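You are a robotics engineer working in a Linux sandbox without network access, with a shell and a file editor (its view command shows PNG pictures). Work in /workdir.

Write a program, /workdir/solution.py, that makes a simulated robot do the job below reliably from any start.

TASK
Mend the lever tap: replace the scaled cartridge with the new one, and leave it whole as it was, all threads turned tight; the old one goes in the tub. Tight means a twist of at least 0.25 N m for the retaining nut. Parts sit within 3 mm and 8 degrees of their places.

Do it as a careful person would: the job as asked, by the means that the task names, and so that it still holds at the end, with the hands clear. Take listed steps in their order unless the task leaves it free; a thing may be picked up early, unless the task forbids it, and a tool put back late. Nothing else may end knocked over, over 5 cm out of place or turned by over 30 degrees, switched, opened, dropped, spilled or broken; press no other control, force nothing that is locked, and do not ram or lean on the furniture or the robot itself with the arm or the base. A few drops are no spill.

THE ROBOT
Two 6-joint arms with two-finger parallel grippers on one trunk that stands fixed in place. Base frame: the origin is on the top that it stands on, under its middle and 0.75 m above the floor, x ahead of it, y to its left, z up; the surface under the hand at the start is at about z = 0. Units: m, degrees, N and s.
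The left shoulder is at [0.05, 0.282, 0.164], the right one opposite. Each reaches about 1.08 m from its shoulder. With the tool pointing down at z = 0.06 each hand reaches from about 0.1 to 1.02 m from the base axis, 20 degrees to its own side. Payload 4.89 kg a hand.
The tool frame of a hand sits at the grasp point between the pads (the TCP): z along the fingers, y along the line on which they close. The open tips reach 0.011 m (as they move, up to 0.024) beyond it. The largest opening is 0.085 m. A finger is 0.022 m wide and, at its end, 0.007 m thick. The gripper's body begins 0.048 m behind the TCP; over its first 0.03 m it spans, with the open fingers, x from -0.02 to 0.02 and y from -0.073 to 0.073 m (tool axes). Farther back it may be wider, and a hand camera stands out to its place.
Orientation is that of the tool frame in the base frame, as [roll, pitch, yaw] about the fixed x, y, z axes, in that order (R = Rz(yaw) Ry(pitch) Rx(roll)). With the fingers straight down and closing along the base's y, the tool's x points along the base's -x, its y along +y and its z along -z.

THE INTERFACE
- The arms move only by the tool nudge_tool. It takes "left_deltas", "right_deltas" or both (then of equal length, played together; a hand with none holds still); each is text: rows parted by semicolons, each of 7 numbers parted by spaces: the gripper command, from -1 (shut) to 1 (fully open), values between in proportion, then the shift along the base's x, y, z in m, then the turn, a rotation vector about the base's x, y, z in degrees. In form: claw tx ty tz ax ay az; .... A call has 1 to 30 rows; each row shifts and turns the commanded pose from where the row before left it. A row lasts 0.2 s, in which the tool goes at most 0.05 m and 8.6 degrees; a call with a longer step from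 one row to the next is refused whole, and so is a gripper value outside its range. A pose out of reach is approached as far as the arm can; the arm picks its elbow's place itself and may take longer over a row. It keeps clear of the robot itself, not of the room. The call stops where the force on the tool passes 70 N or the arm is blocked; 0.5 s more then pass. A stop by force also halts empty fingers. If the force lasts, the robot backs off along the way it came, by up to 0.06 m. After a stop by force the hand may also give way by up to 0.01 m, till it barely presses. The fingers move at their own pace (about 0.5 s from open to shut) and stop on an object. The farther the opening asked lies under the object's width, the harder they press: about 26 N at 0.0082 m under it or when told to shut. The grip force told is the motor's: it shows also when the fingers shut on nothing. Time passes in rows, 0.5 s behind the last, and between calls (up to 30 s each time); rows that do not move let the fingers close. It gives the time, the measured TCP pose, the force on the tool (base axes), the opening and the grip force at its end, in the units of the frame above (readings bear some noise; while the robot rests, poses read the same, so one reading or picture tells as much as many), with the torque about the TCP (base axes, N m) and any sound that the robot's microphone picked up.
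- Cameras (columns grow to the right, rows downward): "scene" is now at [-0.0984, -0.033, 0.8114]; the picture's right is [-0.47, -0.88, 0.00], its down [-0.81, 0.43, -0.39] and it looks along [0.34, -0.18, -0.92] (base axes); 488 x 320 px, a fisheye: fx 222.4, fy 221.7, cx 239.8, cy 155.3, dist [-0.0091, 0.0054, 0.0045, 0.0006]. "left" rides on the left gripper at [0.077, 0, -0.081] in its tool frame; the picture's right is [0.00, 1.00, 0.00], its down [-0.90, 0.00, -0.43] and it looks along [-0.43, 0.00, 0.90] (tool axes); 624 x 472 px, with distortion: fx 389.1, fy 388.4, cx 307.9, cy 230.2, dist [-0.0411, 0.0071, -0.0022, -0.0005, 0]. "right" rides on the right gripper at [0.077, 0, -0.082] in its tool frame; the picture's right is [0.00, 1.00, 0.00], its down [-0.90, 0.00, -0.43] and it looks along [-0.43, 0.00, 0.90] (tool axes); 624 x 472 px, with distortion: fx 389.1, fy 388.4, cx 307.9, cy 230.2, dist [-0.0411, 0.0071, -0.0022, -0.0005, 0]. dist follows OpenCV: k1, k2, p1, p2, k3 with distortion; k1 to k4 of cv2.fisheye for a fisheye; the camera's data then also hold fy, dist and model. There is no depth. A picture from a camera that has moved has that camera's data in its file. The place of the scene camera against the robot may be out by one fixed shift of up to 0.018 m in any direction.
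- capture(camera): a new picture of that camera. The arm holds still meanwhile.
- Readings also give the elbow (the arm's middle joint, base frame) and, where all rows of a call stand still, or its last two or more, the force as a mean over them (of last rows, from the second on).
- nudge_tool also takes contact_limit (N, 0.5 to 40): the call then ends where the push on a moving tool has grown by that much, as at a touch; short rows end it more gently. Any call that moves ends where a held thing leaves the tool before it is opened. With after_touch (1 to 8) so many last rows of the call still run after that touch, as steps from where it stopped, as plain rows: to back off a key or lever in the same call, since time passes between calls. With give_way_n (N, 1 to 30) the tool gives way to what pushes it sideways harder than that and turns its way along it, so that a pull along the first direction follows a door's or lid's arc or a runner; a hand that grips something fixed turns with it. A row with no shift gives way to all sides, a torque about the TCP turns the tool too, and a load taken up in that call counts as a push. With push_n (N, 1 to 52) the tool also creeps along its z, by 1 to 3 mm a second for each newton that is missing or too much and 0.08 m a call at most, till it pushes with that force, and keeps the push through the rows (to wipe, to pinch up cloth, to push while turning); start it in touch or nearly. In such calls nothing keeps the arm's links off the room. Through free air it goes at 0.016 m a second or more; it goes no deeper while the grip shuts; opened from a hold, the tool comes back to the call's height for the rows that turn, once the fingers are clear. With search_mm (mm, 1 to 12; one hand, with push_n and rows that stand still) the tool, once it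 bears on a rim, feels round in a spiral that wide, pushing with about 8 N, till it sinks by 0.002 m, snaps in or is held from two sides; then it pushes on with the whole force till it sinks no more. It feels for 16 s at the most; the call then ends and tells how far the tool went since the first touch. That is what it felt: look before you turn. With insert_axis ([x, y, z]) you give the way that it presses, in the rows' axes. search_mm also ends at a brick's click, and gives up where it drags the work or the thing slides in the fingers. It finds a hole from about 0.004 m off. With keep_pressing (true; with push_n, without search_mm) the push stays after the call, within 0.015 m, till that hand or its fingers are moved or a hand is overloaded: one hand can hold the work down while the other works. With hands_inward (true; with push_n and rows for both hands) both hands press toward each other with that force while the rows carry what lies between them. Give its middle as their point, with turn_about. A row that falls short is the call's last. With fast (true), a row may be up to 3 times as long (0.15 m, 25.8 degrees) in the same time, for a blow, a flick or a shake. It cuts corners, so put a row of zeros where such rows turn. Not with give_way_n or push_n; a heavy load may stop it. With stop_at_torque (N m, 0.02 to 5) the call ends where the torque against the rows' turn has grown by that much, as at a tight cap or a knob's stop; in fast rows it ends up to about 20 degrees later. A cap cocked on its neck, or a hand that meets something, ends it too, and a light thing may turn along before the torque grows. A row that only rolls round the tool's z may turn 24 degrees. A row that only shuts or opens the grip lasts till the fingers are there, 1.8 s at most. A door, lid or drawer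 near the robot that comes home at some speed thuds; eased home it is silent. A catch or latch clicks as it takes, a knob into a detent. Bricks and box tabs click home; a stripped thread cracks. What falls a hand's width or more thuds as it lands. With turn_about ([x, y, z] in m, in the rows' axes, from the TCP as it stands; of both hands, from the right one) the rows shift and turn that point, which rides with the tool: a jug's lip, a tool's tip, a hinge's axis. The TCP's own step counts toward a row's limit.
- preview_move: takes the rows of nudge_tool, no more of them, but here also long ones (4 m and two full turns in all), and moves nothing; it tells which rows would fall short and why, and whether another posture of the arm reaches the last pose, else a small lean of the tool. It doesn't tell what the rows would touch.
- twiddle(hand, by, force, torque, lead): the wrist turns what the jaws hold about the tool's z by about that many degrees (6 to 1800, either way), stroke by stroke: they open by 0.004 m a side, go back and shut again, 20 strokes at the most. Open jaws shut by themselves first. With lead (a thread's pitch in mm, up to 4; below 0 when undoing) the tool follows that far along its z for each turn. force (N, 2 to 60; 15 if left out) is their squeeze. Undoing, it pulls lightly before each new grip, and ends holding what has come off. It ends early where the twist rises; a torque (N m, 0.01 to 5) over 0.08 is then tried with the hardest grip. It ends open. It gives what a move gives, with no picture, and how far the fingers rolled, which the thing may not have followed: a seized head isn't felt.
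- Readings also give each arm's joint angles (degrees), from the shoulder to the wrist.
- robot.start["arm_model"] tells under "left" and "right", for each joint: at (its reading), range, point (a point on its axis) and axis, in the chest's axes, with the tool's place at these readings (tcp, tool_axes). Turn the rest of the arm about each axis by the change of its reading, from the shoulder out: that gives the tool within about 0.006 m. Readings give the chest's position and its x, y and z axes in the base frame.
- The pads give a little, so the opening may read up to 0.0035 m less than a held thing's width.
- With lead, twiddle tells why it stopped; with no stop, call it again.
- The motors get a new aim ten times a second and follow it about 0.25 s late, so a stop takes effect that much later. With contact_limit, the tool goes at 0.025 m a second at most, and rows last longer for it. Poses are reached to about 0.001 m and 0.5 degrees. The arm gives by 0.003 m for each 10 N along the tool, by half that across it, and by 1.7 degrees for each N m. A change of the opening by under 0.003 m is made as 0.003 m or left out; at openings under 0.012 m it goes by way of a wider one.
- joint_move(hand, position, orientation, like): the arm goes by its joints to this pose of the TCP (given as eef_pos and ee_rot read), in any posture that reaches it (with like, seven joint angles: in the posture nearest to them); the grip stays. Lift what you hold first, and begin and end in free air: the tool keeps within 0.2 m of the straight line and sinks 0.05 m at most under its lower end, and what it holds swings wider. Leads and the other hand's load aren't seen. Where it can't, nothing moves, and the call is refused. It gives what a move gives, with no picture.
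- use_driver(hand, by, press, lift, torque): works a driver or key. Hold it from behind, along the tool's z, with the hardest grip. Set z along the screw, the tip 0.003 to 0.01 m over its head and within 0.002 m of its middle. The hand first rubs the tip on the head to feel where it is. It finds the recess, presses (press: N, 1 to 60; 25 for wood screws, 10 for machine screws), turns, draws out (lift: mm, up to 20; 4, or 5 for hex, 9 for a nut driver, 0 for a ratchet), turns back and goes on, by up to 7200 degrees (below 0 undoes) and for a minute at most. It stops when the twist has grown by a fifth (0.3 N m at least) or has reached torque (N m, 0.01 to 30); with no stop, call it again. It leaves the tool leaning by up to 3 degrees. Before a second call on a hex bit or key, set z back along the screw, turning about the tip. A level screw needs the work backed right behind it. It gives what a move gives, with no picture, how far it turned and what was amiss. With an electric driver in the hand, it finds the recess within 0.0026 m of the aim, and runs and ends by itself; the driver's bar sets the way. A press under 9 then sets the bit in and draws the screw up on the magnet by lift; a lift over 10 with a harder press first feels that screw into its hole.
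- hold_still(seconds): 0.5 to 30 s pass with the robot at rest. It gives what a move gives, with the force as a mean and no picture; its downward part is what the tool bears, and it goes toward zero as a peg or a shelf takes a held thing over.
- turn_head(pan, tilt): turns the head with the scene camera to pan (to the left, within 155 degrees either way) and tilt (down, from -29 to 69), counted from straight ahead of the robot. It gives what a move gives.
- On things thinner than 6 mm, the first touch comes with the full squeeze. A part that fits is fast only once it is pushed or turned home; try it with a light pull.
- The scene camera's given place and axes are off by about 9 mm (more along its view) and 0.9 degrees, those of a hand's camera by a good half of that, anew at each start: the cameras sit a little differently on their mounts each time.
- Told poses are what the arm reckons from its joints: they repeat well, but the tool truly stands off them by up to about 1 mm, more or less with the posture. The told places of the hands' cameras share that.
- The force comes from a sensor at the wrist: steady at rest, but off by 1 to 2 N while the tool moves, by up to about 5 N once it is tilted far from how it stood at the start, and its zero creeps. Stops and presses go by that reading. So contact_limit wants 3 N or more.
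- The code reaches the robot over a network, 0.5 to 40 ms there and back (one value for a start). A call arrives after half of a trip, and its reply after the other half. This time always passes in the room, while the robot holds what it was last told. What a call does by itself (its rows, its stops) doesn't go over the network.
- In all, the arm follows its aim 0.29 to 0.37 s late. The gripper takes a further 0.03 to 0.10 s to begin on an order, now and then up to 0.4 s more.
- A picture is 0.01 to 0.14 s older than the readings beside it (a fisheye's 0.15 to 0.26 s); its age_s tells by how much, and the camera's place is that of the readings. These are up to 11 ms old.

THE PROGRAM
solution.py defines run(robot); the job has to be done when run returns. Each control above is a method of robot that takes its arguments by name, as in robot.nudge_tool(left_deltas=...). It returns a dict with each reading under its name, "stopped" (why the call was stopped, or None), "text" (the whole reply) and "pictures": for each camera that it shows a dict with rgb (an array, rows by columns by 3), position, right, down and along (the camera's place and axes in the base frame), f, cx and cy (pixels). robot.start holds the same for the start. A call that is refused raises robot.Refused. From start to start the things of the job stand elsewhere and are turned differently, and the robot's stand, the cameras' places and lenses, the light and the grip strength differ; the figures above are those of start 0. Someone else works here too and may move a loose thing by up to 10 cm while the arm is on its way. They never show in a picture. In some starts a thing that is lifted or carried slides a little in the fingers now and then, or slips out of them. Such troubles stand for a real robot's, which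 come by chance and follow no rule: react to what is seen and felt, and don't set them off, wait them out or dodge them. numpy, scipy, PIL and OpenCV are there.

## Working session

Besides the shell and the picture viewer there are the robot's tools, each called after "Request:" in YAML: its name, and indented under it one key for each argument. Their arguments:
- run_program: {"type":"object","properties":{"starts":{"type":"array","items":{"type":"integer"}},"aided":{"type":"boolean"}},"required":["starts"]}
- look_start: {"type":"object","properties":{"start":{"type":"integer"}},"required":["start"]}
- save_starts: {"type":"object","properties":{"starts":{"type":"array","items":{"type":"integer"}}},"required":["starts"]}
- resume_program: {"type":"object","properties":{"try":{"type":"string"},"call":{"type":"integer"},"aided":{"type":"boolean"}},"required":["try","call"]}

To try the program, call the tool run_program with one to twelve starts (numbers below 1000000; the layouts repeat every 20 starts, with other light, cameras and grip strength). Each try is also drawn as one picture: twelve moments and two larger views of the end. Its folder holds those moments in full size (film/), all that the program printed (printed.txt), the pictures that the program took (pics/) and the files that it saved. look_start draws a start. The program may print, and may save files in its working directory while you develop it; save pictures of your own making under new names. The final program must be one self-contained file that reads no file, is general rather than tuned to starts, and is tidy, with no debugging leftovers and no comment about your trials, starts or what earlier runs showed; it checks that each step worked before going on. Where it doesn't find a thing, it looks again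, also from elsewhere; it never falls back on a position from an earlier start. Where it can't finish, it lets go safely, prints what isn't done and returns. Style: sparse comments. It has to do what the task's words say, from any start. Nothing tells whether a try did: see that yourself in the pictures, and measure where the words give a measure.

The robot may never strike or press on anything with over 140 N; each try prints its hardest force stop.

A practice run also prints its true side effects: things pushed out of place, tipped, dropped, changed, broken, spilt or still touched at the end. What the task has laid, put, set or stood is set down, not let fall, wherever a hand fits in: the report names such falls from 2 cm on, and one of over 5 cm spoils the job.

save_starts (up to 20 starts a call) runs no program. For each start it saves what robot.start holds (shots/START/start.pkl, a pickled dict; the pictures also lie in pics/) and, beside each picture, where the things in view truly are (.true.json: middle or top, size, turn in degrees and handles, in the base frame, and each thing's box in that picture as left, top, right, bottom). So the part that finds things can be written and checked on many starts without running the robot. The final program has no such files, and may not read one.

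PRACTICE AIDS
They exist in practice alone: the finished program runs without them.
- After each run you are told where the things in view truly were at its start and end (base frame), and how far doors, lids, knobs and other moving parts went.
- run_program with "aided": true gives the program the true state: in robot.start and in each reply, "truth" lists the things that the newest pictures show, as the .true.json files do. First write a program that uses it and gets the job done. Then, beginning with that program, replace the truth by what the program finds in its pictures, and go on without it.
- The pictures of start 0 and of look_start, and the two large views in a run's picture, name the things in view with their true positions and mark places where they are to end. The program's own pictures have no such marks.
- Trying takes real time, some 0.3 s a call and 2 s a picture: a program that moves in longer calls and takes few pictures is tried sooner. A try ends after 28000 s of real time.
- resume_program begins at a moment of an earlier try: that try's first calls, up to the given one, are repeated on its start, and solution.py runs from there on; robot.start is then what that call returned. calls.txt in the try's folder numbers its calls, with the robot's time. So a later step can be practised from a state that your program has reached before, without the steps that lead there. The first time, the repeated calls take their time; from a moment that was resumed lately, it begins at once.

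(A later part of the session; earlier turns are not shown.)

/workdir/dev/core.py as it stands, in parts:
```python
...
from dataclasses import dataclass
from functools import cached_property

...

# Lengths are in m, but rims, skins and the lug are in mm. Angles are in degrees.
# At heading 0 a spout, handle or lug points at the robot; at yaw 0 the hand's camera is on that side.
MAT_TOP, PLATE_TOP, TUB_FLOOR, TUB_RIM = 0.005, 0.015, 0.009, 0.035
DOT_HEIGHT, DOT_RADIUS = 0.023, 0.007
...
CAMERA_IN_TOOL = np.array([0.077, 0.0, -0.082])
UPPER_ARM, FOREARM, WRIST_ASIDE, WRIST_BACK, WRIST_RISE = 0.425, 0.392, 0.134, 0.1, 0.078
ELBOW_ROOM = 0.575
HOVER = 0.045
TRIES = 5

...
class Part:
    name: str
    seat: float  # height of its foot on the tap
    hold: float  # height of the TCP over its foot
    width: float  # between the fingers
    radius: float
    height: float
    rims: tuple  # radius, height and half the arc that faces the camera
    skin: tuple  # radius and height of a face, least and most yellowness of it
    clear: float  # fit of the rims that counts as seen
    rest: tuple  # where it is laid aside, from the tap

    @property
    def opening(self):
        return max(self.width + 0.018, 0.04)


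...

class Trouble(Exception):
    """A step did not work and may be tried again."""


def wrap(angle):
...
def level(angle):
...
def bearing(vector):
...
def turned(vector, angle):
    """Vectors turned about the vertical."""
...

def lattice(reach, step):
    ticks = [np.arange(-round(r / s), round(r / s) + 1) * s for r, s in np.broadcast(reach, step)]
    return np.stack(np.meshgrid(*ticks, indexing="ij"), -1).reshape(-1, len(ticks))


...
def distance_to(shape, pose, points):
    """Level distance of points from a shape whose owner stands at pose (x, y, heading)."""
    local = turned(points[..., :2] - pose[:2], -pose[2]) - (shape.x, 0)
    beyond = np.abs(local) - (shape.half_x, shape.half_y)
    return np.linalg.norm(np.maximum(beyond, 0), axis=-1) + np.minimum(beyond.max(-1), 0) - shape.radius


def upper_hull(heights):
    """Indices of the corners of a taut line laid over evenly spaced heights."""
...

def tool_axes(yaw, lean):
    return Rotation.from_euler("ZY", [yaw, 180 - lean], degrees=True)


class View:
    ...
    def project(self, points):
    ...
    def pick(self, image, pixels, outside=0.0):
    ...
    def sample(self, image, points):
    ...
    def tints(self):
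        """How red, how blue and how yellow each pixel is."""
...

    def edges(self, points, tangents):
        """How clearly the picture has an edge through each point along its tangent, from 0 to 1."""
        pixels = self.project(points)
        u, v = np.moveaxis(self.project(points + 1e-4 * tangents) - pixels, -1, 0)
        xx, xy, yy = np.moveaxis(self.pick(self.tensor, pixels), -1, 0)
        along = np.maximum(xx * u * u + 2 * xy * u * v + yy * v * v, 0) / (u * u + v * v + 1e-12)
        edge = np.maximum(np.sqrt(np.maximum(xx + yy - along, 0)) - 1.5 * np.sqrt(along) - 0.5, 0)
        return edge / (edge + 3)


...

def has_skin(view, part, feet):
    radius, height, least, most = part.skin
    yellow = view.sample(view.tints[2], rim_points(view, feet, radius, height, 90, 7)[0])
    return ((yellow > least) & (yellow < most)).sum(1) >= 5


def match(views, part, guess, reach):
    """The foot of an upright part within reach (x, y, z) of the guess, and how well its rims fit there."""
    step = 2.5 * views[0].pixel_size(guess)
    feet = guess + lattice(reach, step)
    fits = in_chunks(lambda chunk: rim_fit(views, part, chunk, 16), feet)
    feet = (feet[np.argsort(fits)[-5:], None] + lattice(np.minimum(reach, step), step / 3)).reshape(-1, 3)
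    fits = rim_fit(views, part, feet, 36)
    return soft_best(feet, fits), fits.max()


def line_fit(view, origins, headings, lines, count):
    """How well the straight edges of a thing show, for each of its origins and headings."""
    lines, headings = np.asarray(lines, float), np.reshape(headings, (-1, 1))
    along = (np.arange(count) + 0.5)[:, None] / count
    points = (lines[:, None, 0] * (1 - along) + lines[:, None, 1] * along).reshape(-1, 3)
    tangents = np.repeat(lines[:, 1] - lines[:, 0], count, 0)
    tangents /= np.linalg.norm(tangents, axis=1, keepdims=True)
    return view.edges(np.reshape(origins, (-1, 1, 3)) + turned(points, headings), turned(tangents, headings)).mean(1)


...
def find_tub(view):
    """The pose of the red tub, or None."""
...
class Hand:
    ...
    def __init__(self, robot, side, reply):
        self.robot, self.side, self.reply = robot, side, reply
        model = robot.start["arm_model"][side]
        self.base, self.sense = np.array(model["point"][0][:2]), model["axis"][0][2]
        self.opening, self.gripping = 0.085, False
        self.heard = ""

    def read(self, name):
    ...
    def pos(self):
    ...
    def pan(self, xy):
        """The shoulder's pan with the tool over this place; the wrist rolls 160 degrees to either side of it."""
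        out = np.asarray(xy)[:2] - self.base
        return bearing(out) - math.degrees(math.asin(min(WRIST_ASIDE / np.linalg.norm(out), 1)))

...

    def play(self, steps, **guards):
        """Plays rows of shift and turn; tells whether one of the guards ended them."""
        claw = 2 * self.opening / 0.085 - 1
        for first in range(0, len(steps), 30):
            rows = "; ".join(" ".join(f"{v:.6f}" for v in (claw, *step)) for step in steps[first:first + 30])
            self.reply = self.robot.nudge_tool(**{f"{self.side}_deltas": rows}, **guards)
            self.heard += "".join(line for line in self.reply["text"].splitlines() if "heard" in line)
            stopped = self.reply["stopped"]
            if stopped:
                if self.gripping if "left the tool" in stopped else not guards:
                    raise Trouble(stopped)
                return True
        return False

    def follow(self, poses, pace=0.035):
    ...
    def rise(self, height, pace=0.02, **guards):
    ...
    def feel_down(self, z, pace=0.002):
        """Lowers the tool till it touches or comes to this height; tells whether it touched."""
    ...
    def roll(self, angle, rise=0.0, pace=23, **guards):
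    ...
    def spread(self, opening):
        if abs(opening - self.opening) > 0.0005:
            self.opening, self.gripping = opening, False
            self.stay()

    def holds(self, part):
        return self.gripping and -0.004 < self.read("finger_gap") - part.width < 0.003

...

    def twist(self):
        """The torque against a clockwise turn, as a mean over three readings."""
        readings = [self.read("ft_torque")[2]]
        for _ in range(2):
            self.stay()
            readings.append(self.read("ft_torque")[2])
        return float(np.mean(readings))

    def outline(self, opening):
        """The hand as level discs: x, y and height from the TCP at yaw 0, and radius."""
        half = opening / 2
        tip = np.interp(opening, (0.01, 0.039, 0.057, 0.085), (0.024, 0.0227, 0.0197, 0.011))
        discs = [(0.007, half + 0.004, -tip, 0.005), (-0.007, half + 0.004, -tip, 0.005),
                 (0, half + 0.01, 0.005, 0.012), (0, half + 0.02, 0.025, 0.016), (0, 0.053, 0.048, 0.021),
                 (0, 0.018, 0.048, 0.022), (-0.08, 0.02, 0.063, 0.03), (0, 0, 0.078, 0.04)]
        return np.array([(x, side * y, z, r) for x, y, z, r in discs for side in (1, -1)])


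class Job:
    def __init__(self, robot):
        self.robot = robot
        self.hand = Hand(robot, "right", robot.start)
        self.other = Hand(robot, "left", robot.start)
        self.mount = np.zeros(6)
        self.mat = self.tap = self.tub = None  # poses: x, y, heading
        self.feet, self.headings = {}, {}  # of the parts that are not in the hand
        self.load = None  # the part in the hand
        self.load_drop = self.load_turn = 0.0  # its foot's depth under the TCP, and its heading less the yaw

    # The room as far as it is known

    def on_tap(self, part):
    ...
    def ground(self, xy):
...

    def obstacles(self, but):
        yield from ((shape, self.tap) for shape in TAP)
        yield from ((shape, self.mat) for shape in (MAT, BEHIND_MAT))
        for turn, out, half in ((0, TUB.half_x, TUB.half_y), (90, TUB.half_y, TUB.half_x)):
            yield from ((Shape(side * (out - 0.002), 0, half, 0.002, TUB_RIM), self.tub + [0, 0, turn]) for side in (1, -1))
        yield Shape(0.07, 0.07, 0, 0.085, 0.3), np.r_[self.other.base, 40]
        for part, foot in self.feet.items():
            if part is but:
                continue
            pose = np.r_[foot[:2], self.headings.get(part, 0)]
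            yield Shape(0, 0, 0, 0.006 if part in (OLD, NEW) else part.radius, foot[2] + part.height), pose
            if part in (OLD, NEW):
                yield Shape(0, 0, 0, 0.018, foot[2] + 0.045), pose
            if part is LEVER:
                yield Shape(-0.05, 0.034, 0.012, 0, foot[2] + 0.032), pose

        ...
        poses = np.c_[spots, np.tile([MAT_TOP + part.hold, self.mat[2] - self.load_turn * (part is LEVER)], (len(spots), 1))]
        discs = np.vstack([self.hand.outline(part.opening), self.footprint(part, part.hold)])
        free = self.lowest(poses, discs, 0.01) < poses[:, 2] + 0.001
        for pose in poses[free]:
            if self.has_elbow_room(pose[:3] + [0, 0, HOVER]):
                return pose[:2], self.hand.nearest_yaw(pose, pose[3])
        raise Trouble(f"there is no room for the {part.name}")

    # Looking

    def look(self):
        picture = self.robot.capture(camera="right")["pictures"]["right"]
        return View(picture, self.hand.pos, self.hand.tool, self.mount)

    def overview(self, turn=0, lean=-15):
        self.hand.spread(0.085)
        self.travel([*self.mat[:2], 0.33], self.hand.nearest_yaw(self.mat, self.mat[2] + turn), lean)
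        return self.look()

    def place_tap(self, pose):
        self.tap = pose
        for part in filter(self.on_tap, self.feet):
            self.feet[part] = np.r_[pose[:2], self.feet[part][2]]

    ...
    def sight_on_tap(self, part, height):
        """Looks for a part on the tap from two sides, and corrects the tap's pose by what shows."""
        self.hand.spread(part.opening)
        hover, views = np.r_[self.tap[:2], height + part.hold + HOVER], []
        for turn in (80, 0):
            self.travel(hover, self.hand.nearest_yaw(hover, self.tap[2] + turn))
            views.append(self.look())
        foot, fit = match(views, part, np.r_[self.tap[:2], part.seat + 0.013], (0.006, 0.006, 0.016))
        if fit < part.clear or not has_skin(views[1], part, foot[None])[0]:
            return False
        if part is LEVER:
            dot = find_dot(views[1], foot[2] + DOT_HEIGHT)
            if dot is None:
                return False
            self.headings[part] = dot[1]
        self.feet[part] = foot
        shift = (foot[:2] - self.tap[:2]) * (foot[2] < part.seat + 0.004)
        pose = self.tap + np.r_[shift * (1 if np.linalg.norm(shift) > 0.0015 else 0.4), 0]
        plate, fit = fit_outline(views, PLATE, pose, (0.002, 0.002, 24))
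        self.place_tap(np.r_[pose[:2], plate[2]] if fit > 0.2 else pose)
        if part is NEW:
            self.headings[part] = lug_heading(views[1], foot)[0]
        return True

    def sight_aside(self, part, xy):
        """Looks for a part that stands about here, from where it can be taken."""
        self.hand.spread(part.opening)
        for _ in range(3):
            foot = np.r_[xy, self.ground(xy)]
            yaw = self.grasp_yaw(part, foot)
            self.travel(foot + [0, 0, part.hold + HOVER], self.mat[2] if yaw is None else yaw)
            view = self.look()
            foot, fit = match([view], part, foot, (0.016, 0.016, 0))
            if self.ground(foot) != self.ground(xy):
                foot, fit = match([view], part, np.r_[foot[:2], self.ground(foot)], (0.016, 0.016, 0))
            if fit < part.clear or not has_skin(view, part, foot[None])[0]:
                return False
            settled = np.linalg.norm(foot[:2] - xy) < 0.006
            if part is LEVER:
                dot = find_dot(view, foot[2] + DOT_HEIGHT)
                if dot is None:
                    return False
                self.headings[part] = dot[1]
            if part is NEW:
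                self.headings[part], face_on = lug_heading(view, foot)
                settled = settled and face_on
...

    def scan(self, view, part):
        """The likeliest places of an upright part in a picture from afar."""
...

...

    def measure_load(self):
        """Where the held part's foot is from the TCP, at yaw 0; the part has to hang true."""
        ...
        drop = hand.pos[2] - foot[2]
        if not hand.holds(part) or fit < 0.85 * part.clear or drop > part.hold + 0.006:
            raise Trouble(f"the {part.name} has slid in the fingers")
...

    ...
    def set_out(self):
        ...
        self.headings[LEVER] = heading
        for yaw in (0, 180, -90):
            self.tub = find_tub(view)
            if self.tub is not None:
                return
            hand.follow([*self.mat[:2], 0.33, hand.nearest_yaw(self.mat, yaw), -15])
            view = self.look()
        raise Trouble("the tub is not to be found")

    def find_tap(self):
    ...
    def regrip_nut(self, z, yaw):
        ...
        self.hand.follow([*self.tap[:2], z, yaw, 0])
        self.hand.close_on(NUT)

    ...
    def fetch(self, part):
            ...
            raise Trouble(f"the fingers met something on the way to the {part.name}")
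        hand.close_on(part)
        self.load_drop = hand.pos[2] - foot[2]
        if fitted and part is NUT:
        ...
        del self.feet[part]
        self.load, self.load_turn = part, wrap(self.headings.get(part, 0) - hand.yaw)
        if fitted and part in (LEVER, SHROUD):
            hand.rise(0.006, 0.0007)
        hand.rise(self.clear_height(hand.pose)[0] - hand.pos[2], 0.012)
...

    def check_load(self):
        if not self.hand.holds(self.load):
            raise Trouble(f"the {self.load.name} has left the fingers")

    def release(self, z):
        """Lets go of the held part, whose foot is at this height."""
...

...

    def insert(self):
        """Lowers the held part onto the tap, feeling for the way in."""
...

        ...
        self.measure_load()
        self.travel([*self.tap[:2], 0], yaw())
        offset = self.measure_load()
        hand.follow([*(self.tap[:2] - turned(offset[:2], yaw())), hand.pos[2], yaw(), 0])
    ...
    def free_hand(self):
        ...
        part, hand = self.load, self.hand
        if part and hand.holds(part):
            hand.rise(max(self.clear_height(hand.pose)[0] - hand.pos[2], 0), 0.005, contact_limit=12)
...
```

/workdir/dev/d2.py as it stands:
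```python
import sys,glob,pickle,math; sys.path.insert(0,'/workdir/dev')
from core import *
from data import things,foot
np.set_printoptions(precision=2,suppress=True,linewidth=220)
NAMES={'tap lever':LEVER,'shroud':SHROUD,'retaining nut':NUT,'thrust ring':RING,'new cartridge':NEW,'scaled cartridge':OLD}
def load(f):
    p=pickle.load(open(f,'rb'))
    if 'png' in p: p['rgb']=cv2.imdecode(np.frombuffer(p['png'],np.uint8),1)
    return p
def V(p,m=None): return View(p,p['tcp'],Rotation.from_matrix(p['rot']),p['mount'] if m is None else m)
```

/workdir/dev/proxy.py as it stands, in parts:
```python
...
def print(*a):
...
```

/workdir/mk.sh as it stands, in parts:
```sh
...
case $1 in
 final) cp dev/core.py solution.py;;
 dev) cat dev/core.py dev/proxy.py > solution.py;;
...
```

```bash
cd /workdir && cat > dev/edit1.py <<'E'
import re
s=open('dev/core_v1.py').read()
def sub(a,b,count=1):
    global s
    assert s.count(a)>=1,a
    assert count!=1 or s.count(a)==1,('many',a)
    s=s.replace(a,b)
def between(a,b,new):
    global s
    i=s.index(a); j=s.index(b,i)
    s=s[:i]+new+s[j:]

sub('from functools import cached_property','from functools import cache, cached_property')
between('# Lengths are in m','MAT_TOP,','''# Lengths are in m, but the drawings of the parts are in mm. Angles are in degrees.
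# At heading 0 a spout, handle or lug points at the robot; at yaw 0 the hand's camera is on that side.
# A positive lean or tilt takes the top of the hand or of a part towards the camera's side.
''')
sub('UPPER_ARM, FOREARM, WRIST_ASIDE, WRIST_BACK, WRIST_RISE = 0.425, 0.392, 0.134, 0.1, 0.078\nELBOW_ROOM = 0.575\n',
    'SHOULDER_HEIGHT, UPPER_ARM, FOREARM = 0.164, 0.425, 0.392\nWRIST_ASIDE, WRIST_BACK, WRIST_UP, WRIST_RADIUS = 0.134, 0.1, 0.242, 0.05\nELBOW_ROOM, CEILING = 0.575, 0.42\nLEANS = (-50, 35)\n')
sub('TRIES = 5','TRIES = 6')
between('    rims: tuple','class Trouble','''    section: tuple  # radius and height of the corners of half its cross-section
    rims: tuple  # those that show when it stands: radius, height and half the arc that faces the camera
    skin: tuple  # radius and height of a face, least and most yellowness of it
    clear: float  # fit of the rims that counts as seen
    rest: tuple  # where it is laid aside, from the tap

    @property
    def opening(self):
        return max(self.width + 0.018, 0.04)

    @property
    def waists(self):
        """Width and height of the places where it can be gripped when it does not stand."""
        return ((0.035, 0.024), (self.width, 0.062)) if self in (OLD, NEW) else ((self.width, self.height / 2),)


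CARTRIDGE = ((0, 0), (17.5, 0), (17.5, 44.5), (12, 44.5), (12, 51.3), (5, 51.3), (5, 71.2), (0, 71.2))
CARTRIDGE_RIMS = ((5, 71.2, 180), (5, 52.3, 70), (12, 51.3, 130), (17.4, 44.5, 130), (17.75, 2.5, 70))
LEVER = Part("lever", seat=0.109, hold=0.0255, width=0.046, radius=0.024, height=0.023,
             section=((5, 0), (23, 0), (23, 18), (7, 23), (0, 23), (0, 16), (5, 16)),
             rims=((7, 23, 180), (23, 18, 180)),
             skin=(15, 22, -1, 1), clear=0.45, rest=(0.115, -0.215))
SHROUD = Part("shroud", seat=0.079, hold=0.023, width=0.057, radius=0.029, height=0.031,
              section=((27, 0), (28.6, 0), (28.6, 30.8), (9, 30.8), (9, 28.8), (27, 28.8)),
              rims=((9, 30.3, 180), (28.6, 30.8, 180)),
              skin=(19, 30, -0.35, 0.35), clear=0.52, rest=(0.112, -0.125))
NUT = Part("retaining nut", seat=0.082, hold=0.0235, width=0.050, radius=0.026, height=0.024,
           section=((22.3, 0), (25.5, 0), (25.5, 23.4), (12.8, 23.4), (12.8, 19.5), (22.3, 19.5)),
           rims=((12.8, 23.3, 180), (25.3, 23.4, 180), (25.7, 1, 70)),
           skin=(19, 23.3, 0.25, 0.8), clear=0.48, rest=(0.105, 0.15))
RING = Part("thrust ring", seat=0.097, hold=0.0236, width=0.039, radius=0.020, height=0.005,
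            section=((12.7, 0), (20.2, 0), (20.2, 5), (12.7, 5)),
            rims=((12.7, 4.5, 180), (20.2, 5, 180)),
            skin=(16.5, 5, -0.1, 0.1), clear=0.5, rest=(0.105, 0.075))
OLD = Part("scaled cartridge", seat=0.053, hold=0.0775, width=0.010, radius=0.022, height=0.072,
           section=CARTRIDGE, rims=CARTRIDGE_RIMS,
           skin=(14.7, 44.5, 0.06, 0.32), clear=0.38, rest=(0.06, -0.1))
NEW = Part("new cartridge", seat=0.053, hold=0.0775, width=0.010, radius=0.022, height=0.072,
           section=CARTRIDGE, rims=CARTRIDGE_RIMS + ((17, 11, 70),),
           skin=(14.7, 44.5, -0.8, -0.2), clear=0.4, rest=(0.0, 0.14))
LUG_TOP = [[(18.5, y, 43.3), (21, y, 43.3)] for y in (-3.3, 3.3)] + [[(21, -2.5, 43.3), (21, 2.5, 43.3)]]
LUG_FACE = [[(21, y, 32), (21, y, 43)] for y in (-3.3, 3.3)] + [[(21, -2.5, 30.5), (21, 2.5, 30.5)]]
HANDLE = [[(28, y, 18), (82, y, 28)] for y in (-11.5, 11.5)] + [[(84, -9, 28), (84, 9, 28)]]

# A rounded box in its owner's frame: its middle, half sizes, corner radius and top.
Shape = namedtuple("Shape", "x y half_x half_y radius top")
MAT = Shape(0, 0, 0.125, 0.29, 0, MAT_TOP)
LEAFLET = tuple(Shape(front + 0.2, 0, 0.2, 0.6, 0, top) for front, top in ((0.135, 0.06), (0.175, 0.13), (0.225, 0.28)))
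DISPENSER = Shape(0.35, 0.41, 0.2, 0.2, 0, 1)
PLATE = Shape(-0.01, 0, 0.065, 0.07, 0, PLATE_TOP)
TAP = (Shape(0, 0, 0, 0, 0.029, 0.08), Shape(0, 0, 0, 0, 0.022, 0.092), Shape(-0.055, 0, 0.049, 0.016, 0, 0.082))
TUB = Shape(0, 0, 0.045, 0.06, 0, TUB_RIM)
TUB_WALLS = tuple(wall for side in (1, -1) for wall in (Shape(side * 0.043, 0, 0, 0.058, 0.002, TUB_RIM),
                                                        Shape(0, side * 0.058, 0.043, 0, 0.002, TUB_RIM)))
MAST = Shape(0, 0, 0, 0, 0.04, 1)
OTHER_SHOULDER = Shape(0.07, 0, 0.07, 0, 0.085, 0.3)

# A part in any pose: its middle, the way its top points and, of the lever, the way its handle points.
Lie = namedtuple("Lie", "middle axis handle")


''')
sub('''def lattice(reach, step):''','''def leaned(vector, lean):
    """Vectors of the hand at yaw 0, leaned over."""
    vector, lean = np.asarray(vector, float), -np.asarray(lean, float)
    return turned(vector[..., [2, 0, 1]], lean)[..., [1, 2, 0]]


def unit(vector):
    return vector / (np.linalg.norm(vector, axis=-1, keepdims=True) + 1e-12)


def lattice(reach, step):''')
sub('- (shape.x, 0)','- (shape.x, shape.y)')
sub('''    def edges(self, points, tangents):
        """How clearly the picture has an edge through each point along its tangent, from 0 to 1."""
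        pixels = self.project(points)
        u, v = np.moveaxis(self.project(points + 1e-4 * tangents) - pixels, -1, 0)
        xx, xy, yy = np.moveaxis(self.pick(self.tensor, pixels), -1, 0)
        along = np.maximum(xx * u * u + 2 * xy * u * v + yy * v * v, 0) / (u * u + v * v + 1e-12)
        edge = np.maximum(np.sqrt(np.maximum(xx + yy - along, 0)) - 1.5 * np.sqrt(along) - 0.5, 0)
        return edge / (edge + 3)
''','''    def trace(self, points, tangents):
        pixels = self.project(points)
        return pixels, unit(self.project(points + 1e-4 * tangents) - pixels)

    def edges(self, points, tangents):
        pixels, ways = self.trace(points, tangents)
        return edge_strength(self.pick(self.tensor, pixels), ways)

    def edge_maps(self, slack):
        """For twelve directions, the clearest edge within so many pixels of each pixel."""
        disc = cv2.getStructuringElement(cv2.MORPH_ELLIPSE, (2 * slack + 1, 2 * slack + 1))
        return np.array([cv2.dilate(np.float32(edge_strength(self.tensor, way)), disc)
                         for way in level(np.arange(12) * 15)])


def edge_strength(tensor, ways):
    """How clearly edges run these ways, from 0 to 1."""
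    (xx, xy, yy), u, v = np.moveaxis(tensor, -1, 0), ways[..., 0], ways[..., 1]
    along = np.maximum(xx * u * u + 2 * xy * u * v + yy * v * v, 0)
    edge = np.maximum(np.sqrt(np.maximum(xx + yy - along, 0)) - 1.5 * np.sqrt(along) - 0.5, 0)
    return edge / (edge + 3)
''')
between('def has_skin','def match','''def has_skin(view, part, foot, axis=(0, 0, 1)):
    radius, height, least, most = part.skin
    face = (level(np.arange(0, 360, 15)) * radius + [0, 0, height]) / 1000
    yellow = view.sample(view.tints[2], foot + face @ frame(axis, view.origin - foot))
    return np.mean((yellow > least) & (yellow < most)) > 0.6


''')
sub('def has_skin(view','''def frame(axis, towards):
    """Rows of axes: z is given, and x points as near as may be towards something."""
    side = unit(np.cross(axis, towards))
    return np.array([np.cross(side, axis), side, axis])


def has_skin(view''')
sub('''def line_fit(''','''@cache
def contour(part, slant):
    """Points and tangents of the edges, about a part's middle, that show from so far off its axis towards x."""
    points, tangents = [], []
    for (r, z), (next_r, next_z) in zip(part.section, np.roll(part.section, -1, 0)):
        for angle in np.linspace(0, 360, round(1.2 * r), endpoint=False):
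            points.append(r * level(angle) + [0, 0, z])
            tangents.append(level(angle + 90))
        if next_r == r:
            for height in np.arange(z + 2.5, next_z, 5 / max(math.sin(math.radians(slant)), 0.1)):
                points += [(0, r, height), (0, -r, height)]
                tangents += [(0, 0, 1)] * 2
    points, tangents = np.array(points), np.array(tangents)
    solid = cv2.fillPoly(np.zeros((600, 600), np.uint8), [np.int32(np.add(part.section, (0, 70)) * 2.5)], 1)
    rays = points[:, None] + np.arange(2, 60, 0.7)[:, None] * leaned((0, 0, 1), -slant)
    cells = np.int32(2.5 * np.stack([rays[..., 2] + 70, np.linalg.norm(rays[..., :2], axis=-1) + 0.3]))
    shows = solid[tuple(cells)].sum(1) < 2
    return points[shows] / 1000 - [0, 0, part.height / 2], tangents[shows]


def place_contour(views, maps, part, middle, axis, shifts):
    """The fit of a part with this axis at the best of these shifts, and its middle there."""
    total, count = 0, 0
    for view, edge_map in zip(views, maps):
        sight = unit(view.origin - middle)
        points, tangents = contour(part, 3 * round(math.degrees(math.acos(sight @ axis)) / 3))
        axes = frame(axis, sight)
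        pixels, ways = view.trace(middle + points @ axes, tangents @ axes)
        strides = (1, edge_map.shape[2])
        cells = np.round(bearing(ways) / 15) % 12 * edge_map[0].size + np.round(pixels) @ strides
        moves = np.round(view.project(middle + shifts) - view.project(middle)) @ strides
        total += edge_map.take(np.int32(cells)[:, None] + np.int32(moves), mode="clip").sum(0)
        count += len(points)
    return total.max() / (count + 40), middle + shifts[total.argmax()], axis


def fit_lie(views, part, place):
    """How a part lies about this place, in any pose, and how well it fits."""
    maps, found = [view.edge_maps(4) for view in views], []
    shifts = lattice((0.024, 0.024, 0.012), (0.003, 0.003, 0.004))
    for tilt in range(0, 91 if part is RING else 181, 10):
        for way in np.linspace(0, 360, 1 + round(32 * math.sin(math.radians(tilt))), endpoint=False):
            axis = turned(leaned((0, 0, 1), tilt), way)
            depth = max(r * np.linalg.norm(axis[:2]) - z * axis[2] for r, z in part.section) / 1000
            middle = place + [0, 0, depth + axis[2] * part.height / 2 + 0.012]
            found.append(place_contour(views, maps, part, middle, axis, shifts))
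    for keep, slack, turn, step in ((30, 2, 0.07, 0.0012), (6, 1, 0.035, 0.0006), (2, 1, 0.02, 0.0004)):
        maps, shifts = [view.edge_maps(slack) for view in views], lattice((3 * step,) * 3, step)
        found = [max((place_contour(views, maps, part, middle, unit(axis + tweak @ frame(axis, (1, 2, 3))), shifts)
                      for tweak in lattice((turn, turn, 0), turn)), key=lambda trial: trial[0])
                 for _, middle, axis in sorted(found, key=lambda trial: -trial[0])[:keep]]
    fit, middle, axis = max(found, key=lambda trial: trial[0])
    return Lie(middle, axis, find_handle(views, middle, axis) if part is LEVER else np.zeros(3)), fit


def find_handle(views, middle, axis):
    ways, axes = np.arange(0, 360, 1.5), frame(axis, (1, 2, 3))
    points, tangents = (turned(each, ways[:, None]) @ axes for each in along_lines(np.divide(HANDLE, 1000), 10))
    fits = sum(view.edges(middle - axis * LEVER.height / 2 + points, tangents).mean(1) for view in views)
    return level(ways[np.argmax(fits + np.roll(fits, 1) + np.roll(fits, -1))]) @ axes


def along_lines(lines, count):
    lines, along = np.asarray(lines, float), (np.arange(count) + 0.5)[:, None] / count
    points = lines[:, None, 0] * (1 - along) + lines[:, None, 1] * along
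    return points.reshape(-1, 3), unit(np.repeat(lines[:, 1] - lines[:, 0], count, 0))


def line_fit(''')
between('    lines, headings = np.asarray(lines, float)','    return view.edges(np.reshape(origins','''    (points, tangents), headings = along_lines(lines, count), np.reshape(headings, (-1, 1))
''')
between('''        out = np.asarray(xy)[:2] - self.base''','    def play','''        out = np.asarray(xy)[..., :2] - self.base
        return bearing(out) - np.degrees(np.arcsin(np.minimum(WRIST_ASIDE / np.linalg.norm(out, axis=-1), 1)))

    def nearest_yaw(self, xy, yaw):
        pan = self.pan(xy)
        return pan + np.clip(wrap(yaw - pan), -160, 160)

    def wrist(self, poses):
        """The middles of the wrist's three joints, from the tool to the forearm, for each pose."""
        up = turned(leaned((0, 0, 1), poses[:, 4]), poses[:, 3])
        last = poses[:, :3] + WRIST_UP * up
        right = level(self.pan(last) - 90)
        middle = last + WRIST_BACK * unit(np.cross(right, up))
        return np.stack([last, middle, middle + WRIST_ASIDE * right], 1)

    def elbow_y(self, poses):
        joints = self.wrist(poses)
        way, reach = level(self.pan(joints[:, 0])), joints[:, 2] - [*self.base, SHOULDER_HEIGHT]
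        span = np.linalg.norm(reach, axis=1)
        bend = np.arccos(np.minimum((UPPER_ARM ** 2 + span ** 2 - FOREARM ** 2) / (2 * UPPER_ARM * span), 1))
        return self.base[1] + UPPER_ARM * np.cos(np.arctan2(reach[:, 2], (reach * way).sum(1)) + bend) * way[:, 1]

''')
sub('self.opening, self.gripping = 0.085, False','self.opening, self.held_width = 0.085, None')
sub('if self.gripping if "left the tool" in stopped else not guards:','if self.held_width if "left the tool" in stopped else not guards:')
sub('self.opening, self.gripping = opening, False','self.opening, self.held_width = opening, None')
between('    def holds(self, part):','    def twist','''    def holds(self):
        return self.held_width and abs(self.read("finger_gap") - self.held_width) < 0.0045

    def close_on(self, width):
        self.spread(min(self.opening, width + 0.005))
        self.spread(width - 0.009)
        self.held_width = width
        if not self.holds():
            raise Trouble("the fingers missed their hold")

''')
between('        tip = np.interp','class Job','''        tip = fingertip(opening)
        discs = [(0.007, half + 0.004, -tip, 0.005), (-0.007, half + 0.004, -tip, 0.005),
                 (0, half + 0.01, 0.005, 0.012), (0, half + 0.02, 0.025, 0.016), (0, 0.053, 0.048, 0.021),
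                 (0, 0.018, 0.048, 0.022), (-0.08, 0.02, 0.063, 0.03)]
        neck = [(0, 0, z, 0.04) for z in (0.078, 0.12, 0.16)]
        return np.array([(x, side * y, z, r) for x, y, z, r in discs for side in (1, -1)] + neck)


''')
sub('''def tool_axes(yaw, lean):''','''def fingertip(opening):
    """How far the fingers reach beyond the TCP."""
    return np.interp(opening, (0.01, 0.039, 0.057, 0.085), (0.024, 0.0227, 0.0197, 0.011))


def tool_axes(yaw, lean):''')
sub('''        self.load_drop = self.load_turn = 0.0  # its foot's depth under the TCP, and its heading less the yaw
''','''        self.load_drop = self.load_turn = 0.0  # its foot's depth under the TCP, and its heading less the yaw
        self.load_discs = None  # the room that it takes, even after a slide
        self.first_views = {}  # of the kit as it was found
''')
between('    def obstacles(self, but):','    # Looking','''    def part_shapes(self, but=None):
        for part, foot in self.feet.items():
            if part is but:
                continue
            pose = np.r_[foot[:2], self.headings.get(part, 0)]
            yield Shape(0, 0, 0, 0, 0.006 if part in (OLD, NEW) else part.radius, foot[2] + part.height), pose
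            if part in (OLD, NEW):
                yield Shape(0, 0, 0, 0, 0.018, foot[2] + 0.045), pose
            if part is LEVER:
                yield Shape(-0.05, 0, 0.034, 0.012, 0, foot[2] + 0.032), pose

    def obstacles(self, but):
        fixed = (((PLATE, *TAP), self.tap), ((MAT, *LEAFLET, DISPENSER), self.mat), (TUB_WALLS, self.tub),
                 ((TUB._replace(top=TUB_FLOOR),), self.tub), ((MAST,), np.zeros(3)),
                 ((OTHER_SHOULDER,), np.r_[self.other.base, 40]))
        return [(shape, pose) for shapes, pose in fixed for shape in shapes] + list(self.part_shapes(but))

    def lowest(self, poses, discs, room, but=None):
        """For each pose, the least height of the TCP at which these discs and the wrist clear everything."""
        offsets = turned(leaned(discs[:, :3], poses[:, 4:]), poses[:, 3:4])
        offsets[..., 2] -= discs[:, 3] * np.abs(np.sin(np.radians(poses[:, 4:])))
        offsets = np.hstack([offsets, self.hand.wrist(poses) - poses[:, None, :3] - [0, 0, WRIST_RADIUS]])
        radii = np.r_[discs[:, 3], [WRIST_RADIUS] * 3] + room
        points, tops = poses[:, None, :2] + offsets[..., :2], np.zeros(offsets.shape[:2])
        for shape, pose in self.obstacles(but):
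            tops = np.where(distance_to(shape, pose, points) < radii, np.maximum(tops, shape.top), tops)
        return (tops - offsets[..., 2]).max(1)

    def footprint(self, part, depth):
        discs = [(0, 0, -depth, part.radius)]
        if part is LEVER:
            discs += [(*turned((-out, 0), self.load_turn), 0.012 - depth, 0.016) for out in (0.035, 0.055, 0.072)]
        return np.array(discs)

    def clear_height(self, poses):
        discs = self.hand.outline(self.hand.opening)
        if self.load:
            discs = np.vstack([discs, self.load_discs])
        return self.lowest(np.atleast_2d(poses), discs, 0.008) + 0.008

    def has_elbow_room(self, poses):
        return self.hand.elbow_y(np.atleast_2d(poses)) > self.mat[1] - ELBOW_ROOM

    def travel(self, pos, yaw, lean=0.0):
        """Takes the hand there over whatever is in the way; it ends higher if it has to."""
        start, goal = self.hand.pose, np.r_[pos, yaw, lean]
        change = np.abs(goal - start)
        path = np.linspace(start, goal, 2 + int(max(np.linalg.norm(change[:2]) / 0.004, *change[3:] / 3)))
        path[1:-1, 2] = 0
        path[:, 2] = np.maximum(path[:, 2], self.clear_height(path))
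        if path[1:, 2].max() > CEILING or not self.has_elbow_room(path[-1]).all():
            raise Trouble("there is no room for the arm")
        if max(change[:3]) < 0.003 and change[4] < 1 and path[:, 2].max() < start[2] + 0.003:
            self.hand.roll(yaw - start[3])
        else:
            self.hand.follow(path[upper_hull(path[:, 2])][int(path[0, 2] < start[2] + 0.001):])

    def carry(self, xy, yaw):
        """Takes the load there; between the tap and the back of the mat it keeps over open ground."""
        ends = turned(np.array([self.hand.pos[:2], xy]) - self.tap[:2], -self.mat[2])
        near, far = sorted(ends, key=np.linalg.norm)
        if np.linalg.norm(near) < 0.02 and far[0] > 0.07 and abs(far[1]) > 0.09:
            self.travel([*self.tap[:2] + turned((far[0], 0.068 * np.sign(far[1])), self.mat[2]), 0], yaw)
        self.travel([*xy, 0], yaw)

    def grasp_yaw(self, part, foot):
        """The yaw nearest to the part's heading at which the fingers fit round it."""
        heading = self.headings.get(part, 0) if part in (LEVER, NEW) else self.tap[2]
        if foot[2] > 0.04:
            return self.hand.nearest_yaw(foot, heading)
        turns = (0, 180) if part is LEVER else sorted(range(-170, 181, 10), key=abs)
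        poses = np.array([[*foot, self.hand.nearest_yaw(foot, heading + turn), 0] for turn in turns])
        if part is LEVER:
            poses = poses[np.abs(wrap(2 * (poses[:, 3] - heading))) < 20]
        for room, opening in ((0.008, part.opening), (0.001, part.width + 0.008)):
            free = self.lowest(poses, self.hand.outline(opening), room, part) < foot[2] + part.hold + 0.001
            if free.any():
                return poses[free.argmax(), 3]
        return None

    def resting_place(self, part, leans=(0,)):
        """A spot on the mat near the part's own, and a yaw, with room for the hand at these leans."""
        wanted = self.tap[:2] + turned(part.rest, self.mat[2])
        spots = wanted + lattice((0.25, 0.45), 0.01)
        spots = spots[distance_to(MAT, self.mat, spots) < -part.radius - 0.002]
        spots = spots[np.argsort(np.linalg.norm(spots - wanted, axis=1))]
        footprint = self.footprint(part, part.hold) + [0, 0, 0, 0.025 * (len(leans) > 1 and part in (OLD, NEW))]
        for turn in sorted(range(-150, 181, 30), key=abs):
            yaws = self.hand.nearest_yaw(spots, self.mat[2] + turn - self.load_turn * (part is LEVER))
            poses = np.c_[spots, np.full(len(spots), MAT_TOP + part.hold), yaws, np.zeros(len(spots))]
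            poses = poses[self.lowest(poses, footprint, 0.01) < poses[:, 2] + 0.001]
            for lean in leans:
                poses[:, 2], poses[:, 4] = MAT_TOP + (0.026 if len(leans) > 1 else part.hold + 0.003), lean
                free = self.lowest(poses, self.hand.outline(part.opening), 0.01) < poses[:, 2]
                poses = poses[free & self.has_elbow_room(poses + [0, 0, HOVER, 0, 0])]
            if len(poses):
                return poses[0, :2], poses[0, 3]
        raise Trouble(f"there is no room for the {part.name}")

    def plan_turn(self, part, lie):
        """How to grip a part so as to turn it towards upright: pose, width, lean to set it down at, tilt then."""
        plans = []
        for rank, (width, height) in enumerate(part.waists):
            point = lie.middle + lie.axis * (height - part.height / 2)
            yaw, lean, bite = (lattice((150, 50, 0.007), (5, 5, 0.0035)) + [self.hand.pan(point), 0, 0.009]).T
            askew = np.abs(level(yaw + 90) @ np.transpose([lie.axis, lie.handle])).max(1)
            yaw, lean, bite, askew = (each[(askew < 0.15) & (lean <= LEANS[1])] for each in (yaw, lean, bite, askew))
            tilt = np.degrees(np.arctan2(-level(yaw) @ lie.axis, lie.axis[2]))
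            if part is LEVER:  # upside down, it is turned the way that swings its handle under it
                tilt -= 360 * np.sign(tilt) * ((np.abs(tilt) > 120) & (tilt * (level(yaw) @ lie.handle) < 0))
            least = tilt - lean + np.clip(lean - tilt, *LEANS)
            end_tilt = np.sign(least) * 90 * np.ceil((np.abs(least) - 15) / 90)
            end_lean = np.clip(end_tilt - tilt + lean, *LEANS)
            up = turned(leaned((0, 0, 1), lean), yaw)
            poses = np.c_[point + up * (fingertip(width) - bite)[:, None], yaw, lean]
            discs = np.vstack([self.hand.outline(width + 0.009), self.hand.outline(width)])
            clash = np.maximum(self.lowest(poses, discs, 0.001) - poses[:, 2], 0)
            cramped = self.lowest(poses, discs, 0.006) > poses[:, 2] + 0.003
            costs = (np.abs(end_tilt) + np.abs(tilt - lean + end_lean - end_tilt) + 0.1 * np.abs(lean)
                     + 0.2 * np.abs(end_lean) + 100 * askew + 10000 * clash + 15 * cramped - 2500 * bite + 20 * rank)
            fine = (clash < 0.004) & self.has_elbow_room(poses + [0, 0, 0.07, 0, 0])
            plans += zip(costs[fine], poses[fine], [width] * fine.sum(), end_lean[fine], end_tilt[fine])
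        if not plans:
            raise Trouble(f"the fingers do not fit round the {part.name}")
        return min(plans, key=lambda plan: plan[0])[1:]

''')
between('    def overview(self','    def place_tap','''    def overview(self, aside=0.0):
        self.hand.spread(0.085)
        self.travel([self.mat[0], self.mat[1] + aside, 0.33], self.mat[2], -15)
        view = self.look()
        self.first_views.setdefault(aside, view)
        return view

''')
sub('has_skin(views[1], part, foot[None])[0]','has_skin(views[1], part, foot)')
sub('has_skin(view, part, foot[None])[0]','has_skin(view, part, foot)')
between('    def scan(self','    def measure_load','''    def sight_lie(self, part, place):
        """Looks from three sides for a part in any pose about this place; gives how it lies, or None."""
        self.hand.spread(0.085)
        views = []
        for turn in (90, 0, -90):
            self.travel(place + [0, 0, 0.125], self.hand.nearest_yaw(place, self.mat[2] + turn))
            views.append(self.look())
        lie, fit = fit_lie(views, part, place)
        foot = lie.middle - lie.axis * part.height / 2
        known = any(np.linalg.norm(other[:2] - lie.middle[:2]) < 0.015 for other in self.feet.values() if other[2] < 0.04)
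        coloured = sum(has_skin(view, part, foot, lie.axis) for view in views) >= 2
        return lie if fit > 0.4 and coloured and not known else None

    def suspects(self, part, aside):
        """Where a missing part may be: the new cartridge shows by its blue, the others by what has changed."""
        now, first = self.overview(aside), self.first_views[aside]
        cells = lattice((0.17, 0.33, 0), 0.002).reshape(171, 331, 3) + [self.mat[0] - 0.035, self.mat[1], 0.025]
        if part is NEW:
            strange = (now.sample(now.tints[2], cells) < -0.36).astype(float)
        else:
            before, after = (view.sample(cv2.GaussianBlur(view.rgb, (0, 0), 1.5), cells) + 10 for view in (first, now))
            ratio = np.log(after / before)
            strange = np.clip(np.nan_to_num(np.abs(ratio - np.nanmedian(ratio, (0, 1))).max(-1)) / 0.2 - 0.5, 0, 1)
        for shape, pose in [*self.part_shapes(), *((shape._replace(top=0.12), self.tap) for shape in TAP[1:])]:
            behind = now.origin + (cells - now.origin) * (now.origin[2] - shape.top) / (now.origin[2] - 0.025)
            strange[distance_to(shape, pose, behind) < 0.005] = 0
        cover, found = cv2.GaussianBlur(strange, (0, 0), 7), []
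        while cover.max() > 0.15 and len(found) < 4:
            found.append(cells.reshape(-1, 3)[cover.argmax()] * [1, 1, 0])
            cover[np.linalg.norm(cells[..., :2] - found[-1][:2], axis=-1) < 0.04] = 0
        return [place for place in found if self.has_elbow_room([*place[:2], 0.125, 0, 0]).all()]

    def locate(self, part):
        """Sights a part where it was left, or else searches for it and sets it upright."""
        if self.on_tap(part):
            if self.sight_on_tap(part, self.feet[part][2]):
                return
        elif part in self.feet and self.sight_aside(part, self.feet[part][:2]):
            return
        self.feet.pop(part, None)
        if self.sight_on_tap(part, part.seat + 0.02):
            return
        for aside in self.first_views:
            if any(self.retrieve(part, place) for place in self.suspects(part, aside)):
                return
        if not self.retrieve(part, np.r_[self.tap[:2], max(part.seat, 0.075)]):
            raise Trouble(f"the {part.name} is not to be found")

''')
sub('if not hand.holds(part) or fit <','if not hand.holds() or fit <')
sub('''        for yaw in (0, 180, -90):
            self.tub = find_tub(view)
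            if self.tub is not None:
                return
            hand.follow([*self.mat[:2], 0.33, hand.nearest_yaw(self.mat, yaw), -15])
            view = self.look()
        raise Trouble("the tub is not to be found")
''','''        for shift in ((0, 0), (0, -0.08), (0, 0.1)):
            self.tub = find_tub(view)
            if self.tub is not None:
                break
            hand.follow([*self.mat[:2] + shift, 0.33, 0, -15])
            view = self.look()
        else:
            raise Trouble("the tub is not to be found")
        for aside in (0.0, 0.12):
            for place in self.suspects(NEW, aside)[:1]:
                self.feet.setdefault(NEW, place + [0, 0, MAT_TOP])
''')
sub('self.hand.close_on(NUT)','self.hand.close_on(NUT.width)')
sub('hand.close_on(part)\n','hand.close_on(part.width)\n')
sub('''        self.load, self.load_turn = part, wrap(self.headings.get(part, 0) - hand.yaw)
''','''        self.load, self.load_turn = part, wrap(self.headings.get(part, 0) - hand.yaw)
        self.load_discs = self.footprint(part, part.height + 0.022)
''')
sub('if not self.hand.holds(self.load):','if not self.hand.holds():')
between('    def release(self, z):','    def insert','''    def let_go(self):
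        self.load = None
        self.hand.spread(self.hand.held_width + 0.012)
        self.hand.rise(HOVER)

    def release(self, z):
        """Lets go of the held part, whose foot is at this height."""
        self.feet[self.load], self.headings[self.load] = np.r_[self.hand.pos[:2], z], wrap(self.hand.yaw + self.load_turn)
        self.let_go()

    def touch_down(self):
        self.check_load()
        if not self.hand.feel_down(self.ground(self.hand.pos) + 0.012):
            raise Trouble(f"the {self.load.name} found nothing to stand on")

    def put_down(self, xy, yaw):
        self.carry(xy, yaw)
        self.touch_down()
        self.release(float(self.ground(xy)))

    def retrieve(self, part, place):
        """Turns a part that lies about here, step by step, till it stands; tells whether it is there."""
        for _ in range(5):
            lie = self.sight_lie(part, place)
            if lie is None:
                return False
            if lie.axis[2] > 0.995 and lie.middle[2] < 0.06 and self.sight_aside(part, lie.middle[:2]):
                if self.grasp_yaw(part, self.feet[part]) is not None:
                    return True
            self.feet.pop(part, None)
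            place = self.turn_up(part, lie)
        raise Trouble(f"the {part.name} does not come upright")

    def turn_up(self, part, lie):
        """Takes a part as it lies and sets it on the mat, upright or a quarter turn nearer to that; gives where."""
        hand = self.hand
        pose, width, lean, tilt = self.plan_turn(part, lie)
        self.travel(pose[:3] + [0, 0, 0.07], *pose[3:])
        hand.spread(width + 0.009)
        hand.follow([*pose[:2], hand.pos[2], *pose[3:]])
        if hand.feel_down(pose[2], 0.003) and hand.pos[2] > pose[2] + 0.006:
            raise Trouble(f"the fingers met something on the way to the {part.name}")
        hand.close_on(width)
        swings = part is LEVER and abs(tilt) == 90
        reach = 0.1 if part is LEVER else 0.065 if part in (OLD, NEW) else 0.045
        self.load, self.load_discs = part, np.array([(0, 0, -reach, reach)])
        self.load_turn = 180 * ((level(pose[3]) @ lie.handle > 0) != swings)
        hand.rise(self.clear_height(hand.pose)[0] - hand.pos[2], 0.012)
        self.check_load()
        xy, yaw = self.resting_place(part, LEANS if tilt else (lean, 0) if abs(lean) > 5 else (0,))
        backwards = level(yaw + self.load_turn)
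        self.travel([*xy - 0.07 * swings * backwards[:2], 0], yaw, lean)
        self.touch_down()
        if swings:  # it stands on its handle's tip, and turns between the fingers as its head is swung down
            angles = np.radians(np.arange(0, 71, 5))[:, None]
            arc = (hand.pos[2] - MAT_TOP - 0.008) * (np.sin(angles) * backwards + np.cos(angles) * [0, 0, 1])
            hand.rise(-0.002)
            hand.play(np.pad(np.diff(arc, axis=0), ((0, 0), (0, 3))), contact_limit=25)
            self.touch_down()
        self.let_go()
        return np.r_[xy, 0]

''')
sub('''        self.travel([*self.tap[:2], 0], yaw())
''','''        self.carry(self.tap[:2], yaw())
''')
sub('if part and hand.holds(part):','if part and hand.holds():')
open('dev/core.py','w').write(s)
E
python dev/edit1.py && cd dev && python - <<'E'
from d2 import *
import time
print(leaned((0,0,1),30), tool_axes(0,30).apply([0,0,-1]), leaned((-1,0,0),30), tool_axes(0,30).apply([1,0,0]))
for f,part in (('../runs/019_start137/020_sight_aside_shrshr.pkl',SHROUD),('../runs/019_start133/043_sight_aside_thrrin.pkl',RING),('../runs/018_start120/015_sight_aside_levlev.pkl',LEVER),('../runs/018_start122/011_sight_aside_newcar.pkl',NEW)):
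    p=load(f); v=V(p); t=time.time()
    lie,fit=fit_lie([v],part,np.r_[p['tcp'][:2],0]); print(lie.middle*1000,np.degrees(np.arccos(lie.axis[2])),lie.handle,fit,time.time()-t,[ (k['centre'],k['tilt']) for k in p['truth'] if NAMES.get(k['name']) is part])
E
```

```text
[-0.5   0.    0.87] [-0.5   0.    0.87] [-0.87  0.   -0.5 ] [-0.87  0.   -0.5 ]
[256.5    9.7   34.63] 178.2028320168589 [0. 0. 0.] 0.58764 0.661240816116333 [([0.256, 0.011, 0.032], 180)]
[300.6   83.6   25.13] 80.80491862254517 [0. 0. 0.] 0.40214542 0.35900211334228516 [([0.308, 0.085, 0.017], 31)]
[ 343.8 -225.6   19.6] 93.14704167714268 [-0.41 -0.02 -0.91] 0.3561919 0.4404613971710205 [([0.342, -0.227, 0.02], 0)]
[210.2 147.4  49.2] 0.8617055916812643 [0. 0. 0.] 0.4559377 0.4598727226257324 [([0.216, 0.147, 0.041], 0)]
```

```bash
cd /workdir && ls && ls dev && wc -l dev/core.py dev/core_v1.py && cat mk.sh
```

```text
__pycache__
dev
mk.sh
pics
runs
shots
solution.py
start0
v
a1.py
a2.py
a3.py
base.py
core.py
core_v1.py
d2.py
data.py
drops.py
e1.py
e10.py
e2.py
e3.py
e4.py
e5.py
e6.py
e7.py
e8.py
e9.py
edit1.py
landings.py
lg.sh
mont.py
mounts.pkl
proxy.py
t0.py
t1.py
t10.py
t11.py
t12.py
t2.py
t2b.py
t3.py
t4.py
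t5.py
t6.py
t7.py
t8.py
t9.py
v0.py
v1.py
  1230 dev/core.py
   979 dev/core_v1.py
  2209 total
#!/bin/bash
# mk.sh dev|drops|final
cd /workdir
case $1 in
 final) cp dev/core.py solution.py;;
 dev) cat dev/core.py dev/proxy.py > solution.py;;
 *) cat dev/core.py dev/proxy.py dev/$1.py > solution.py;;
esac
python -m py_compile solution.py
```

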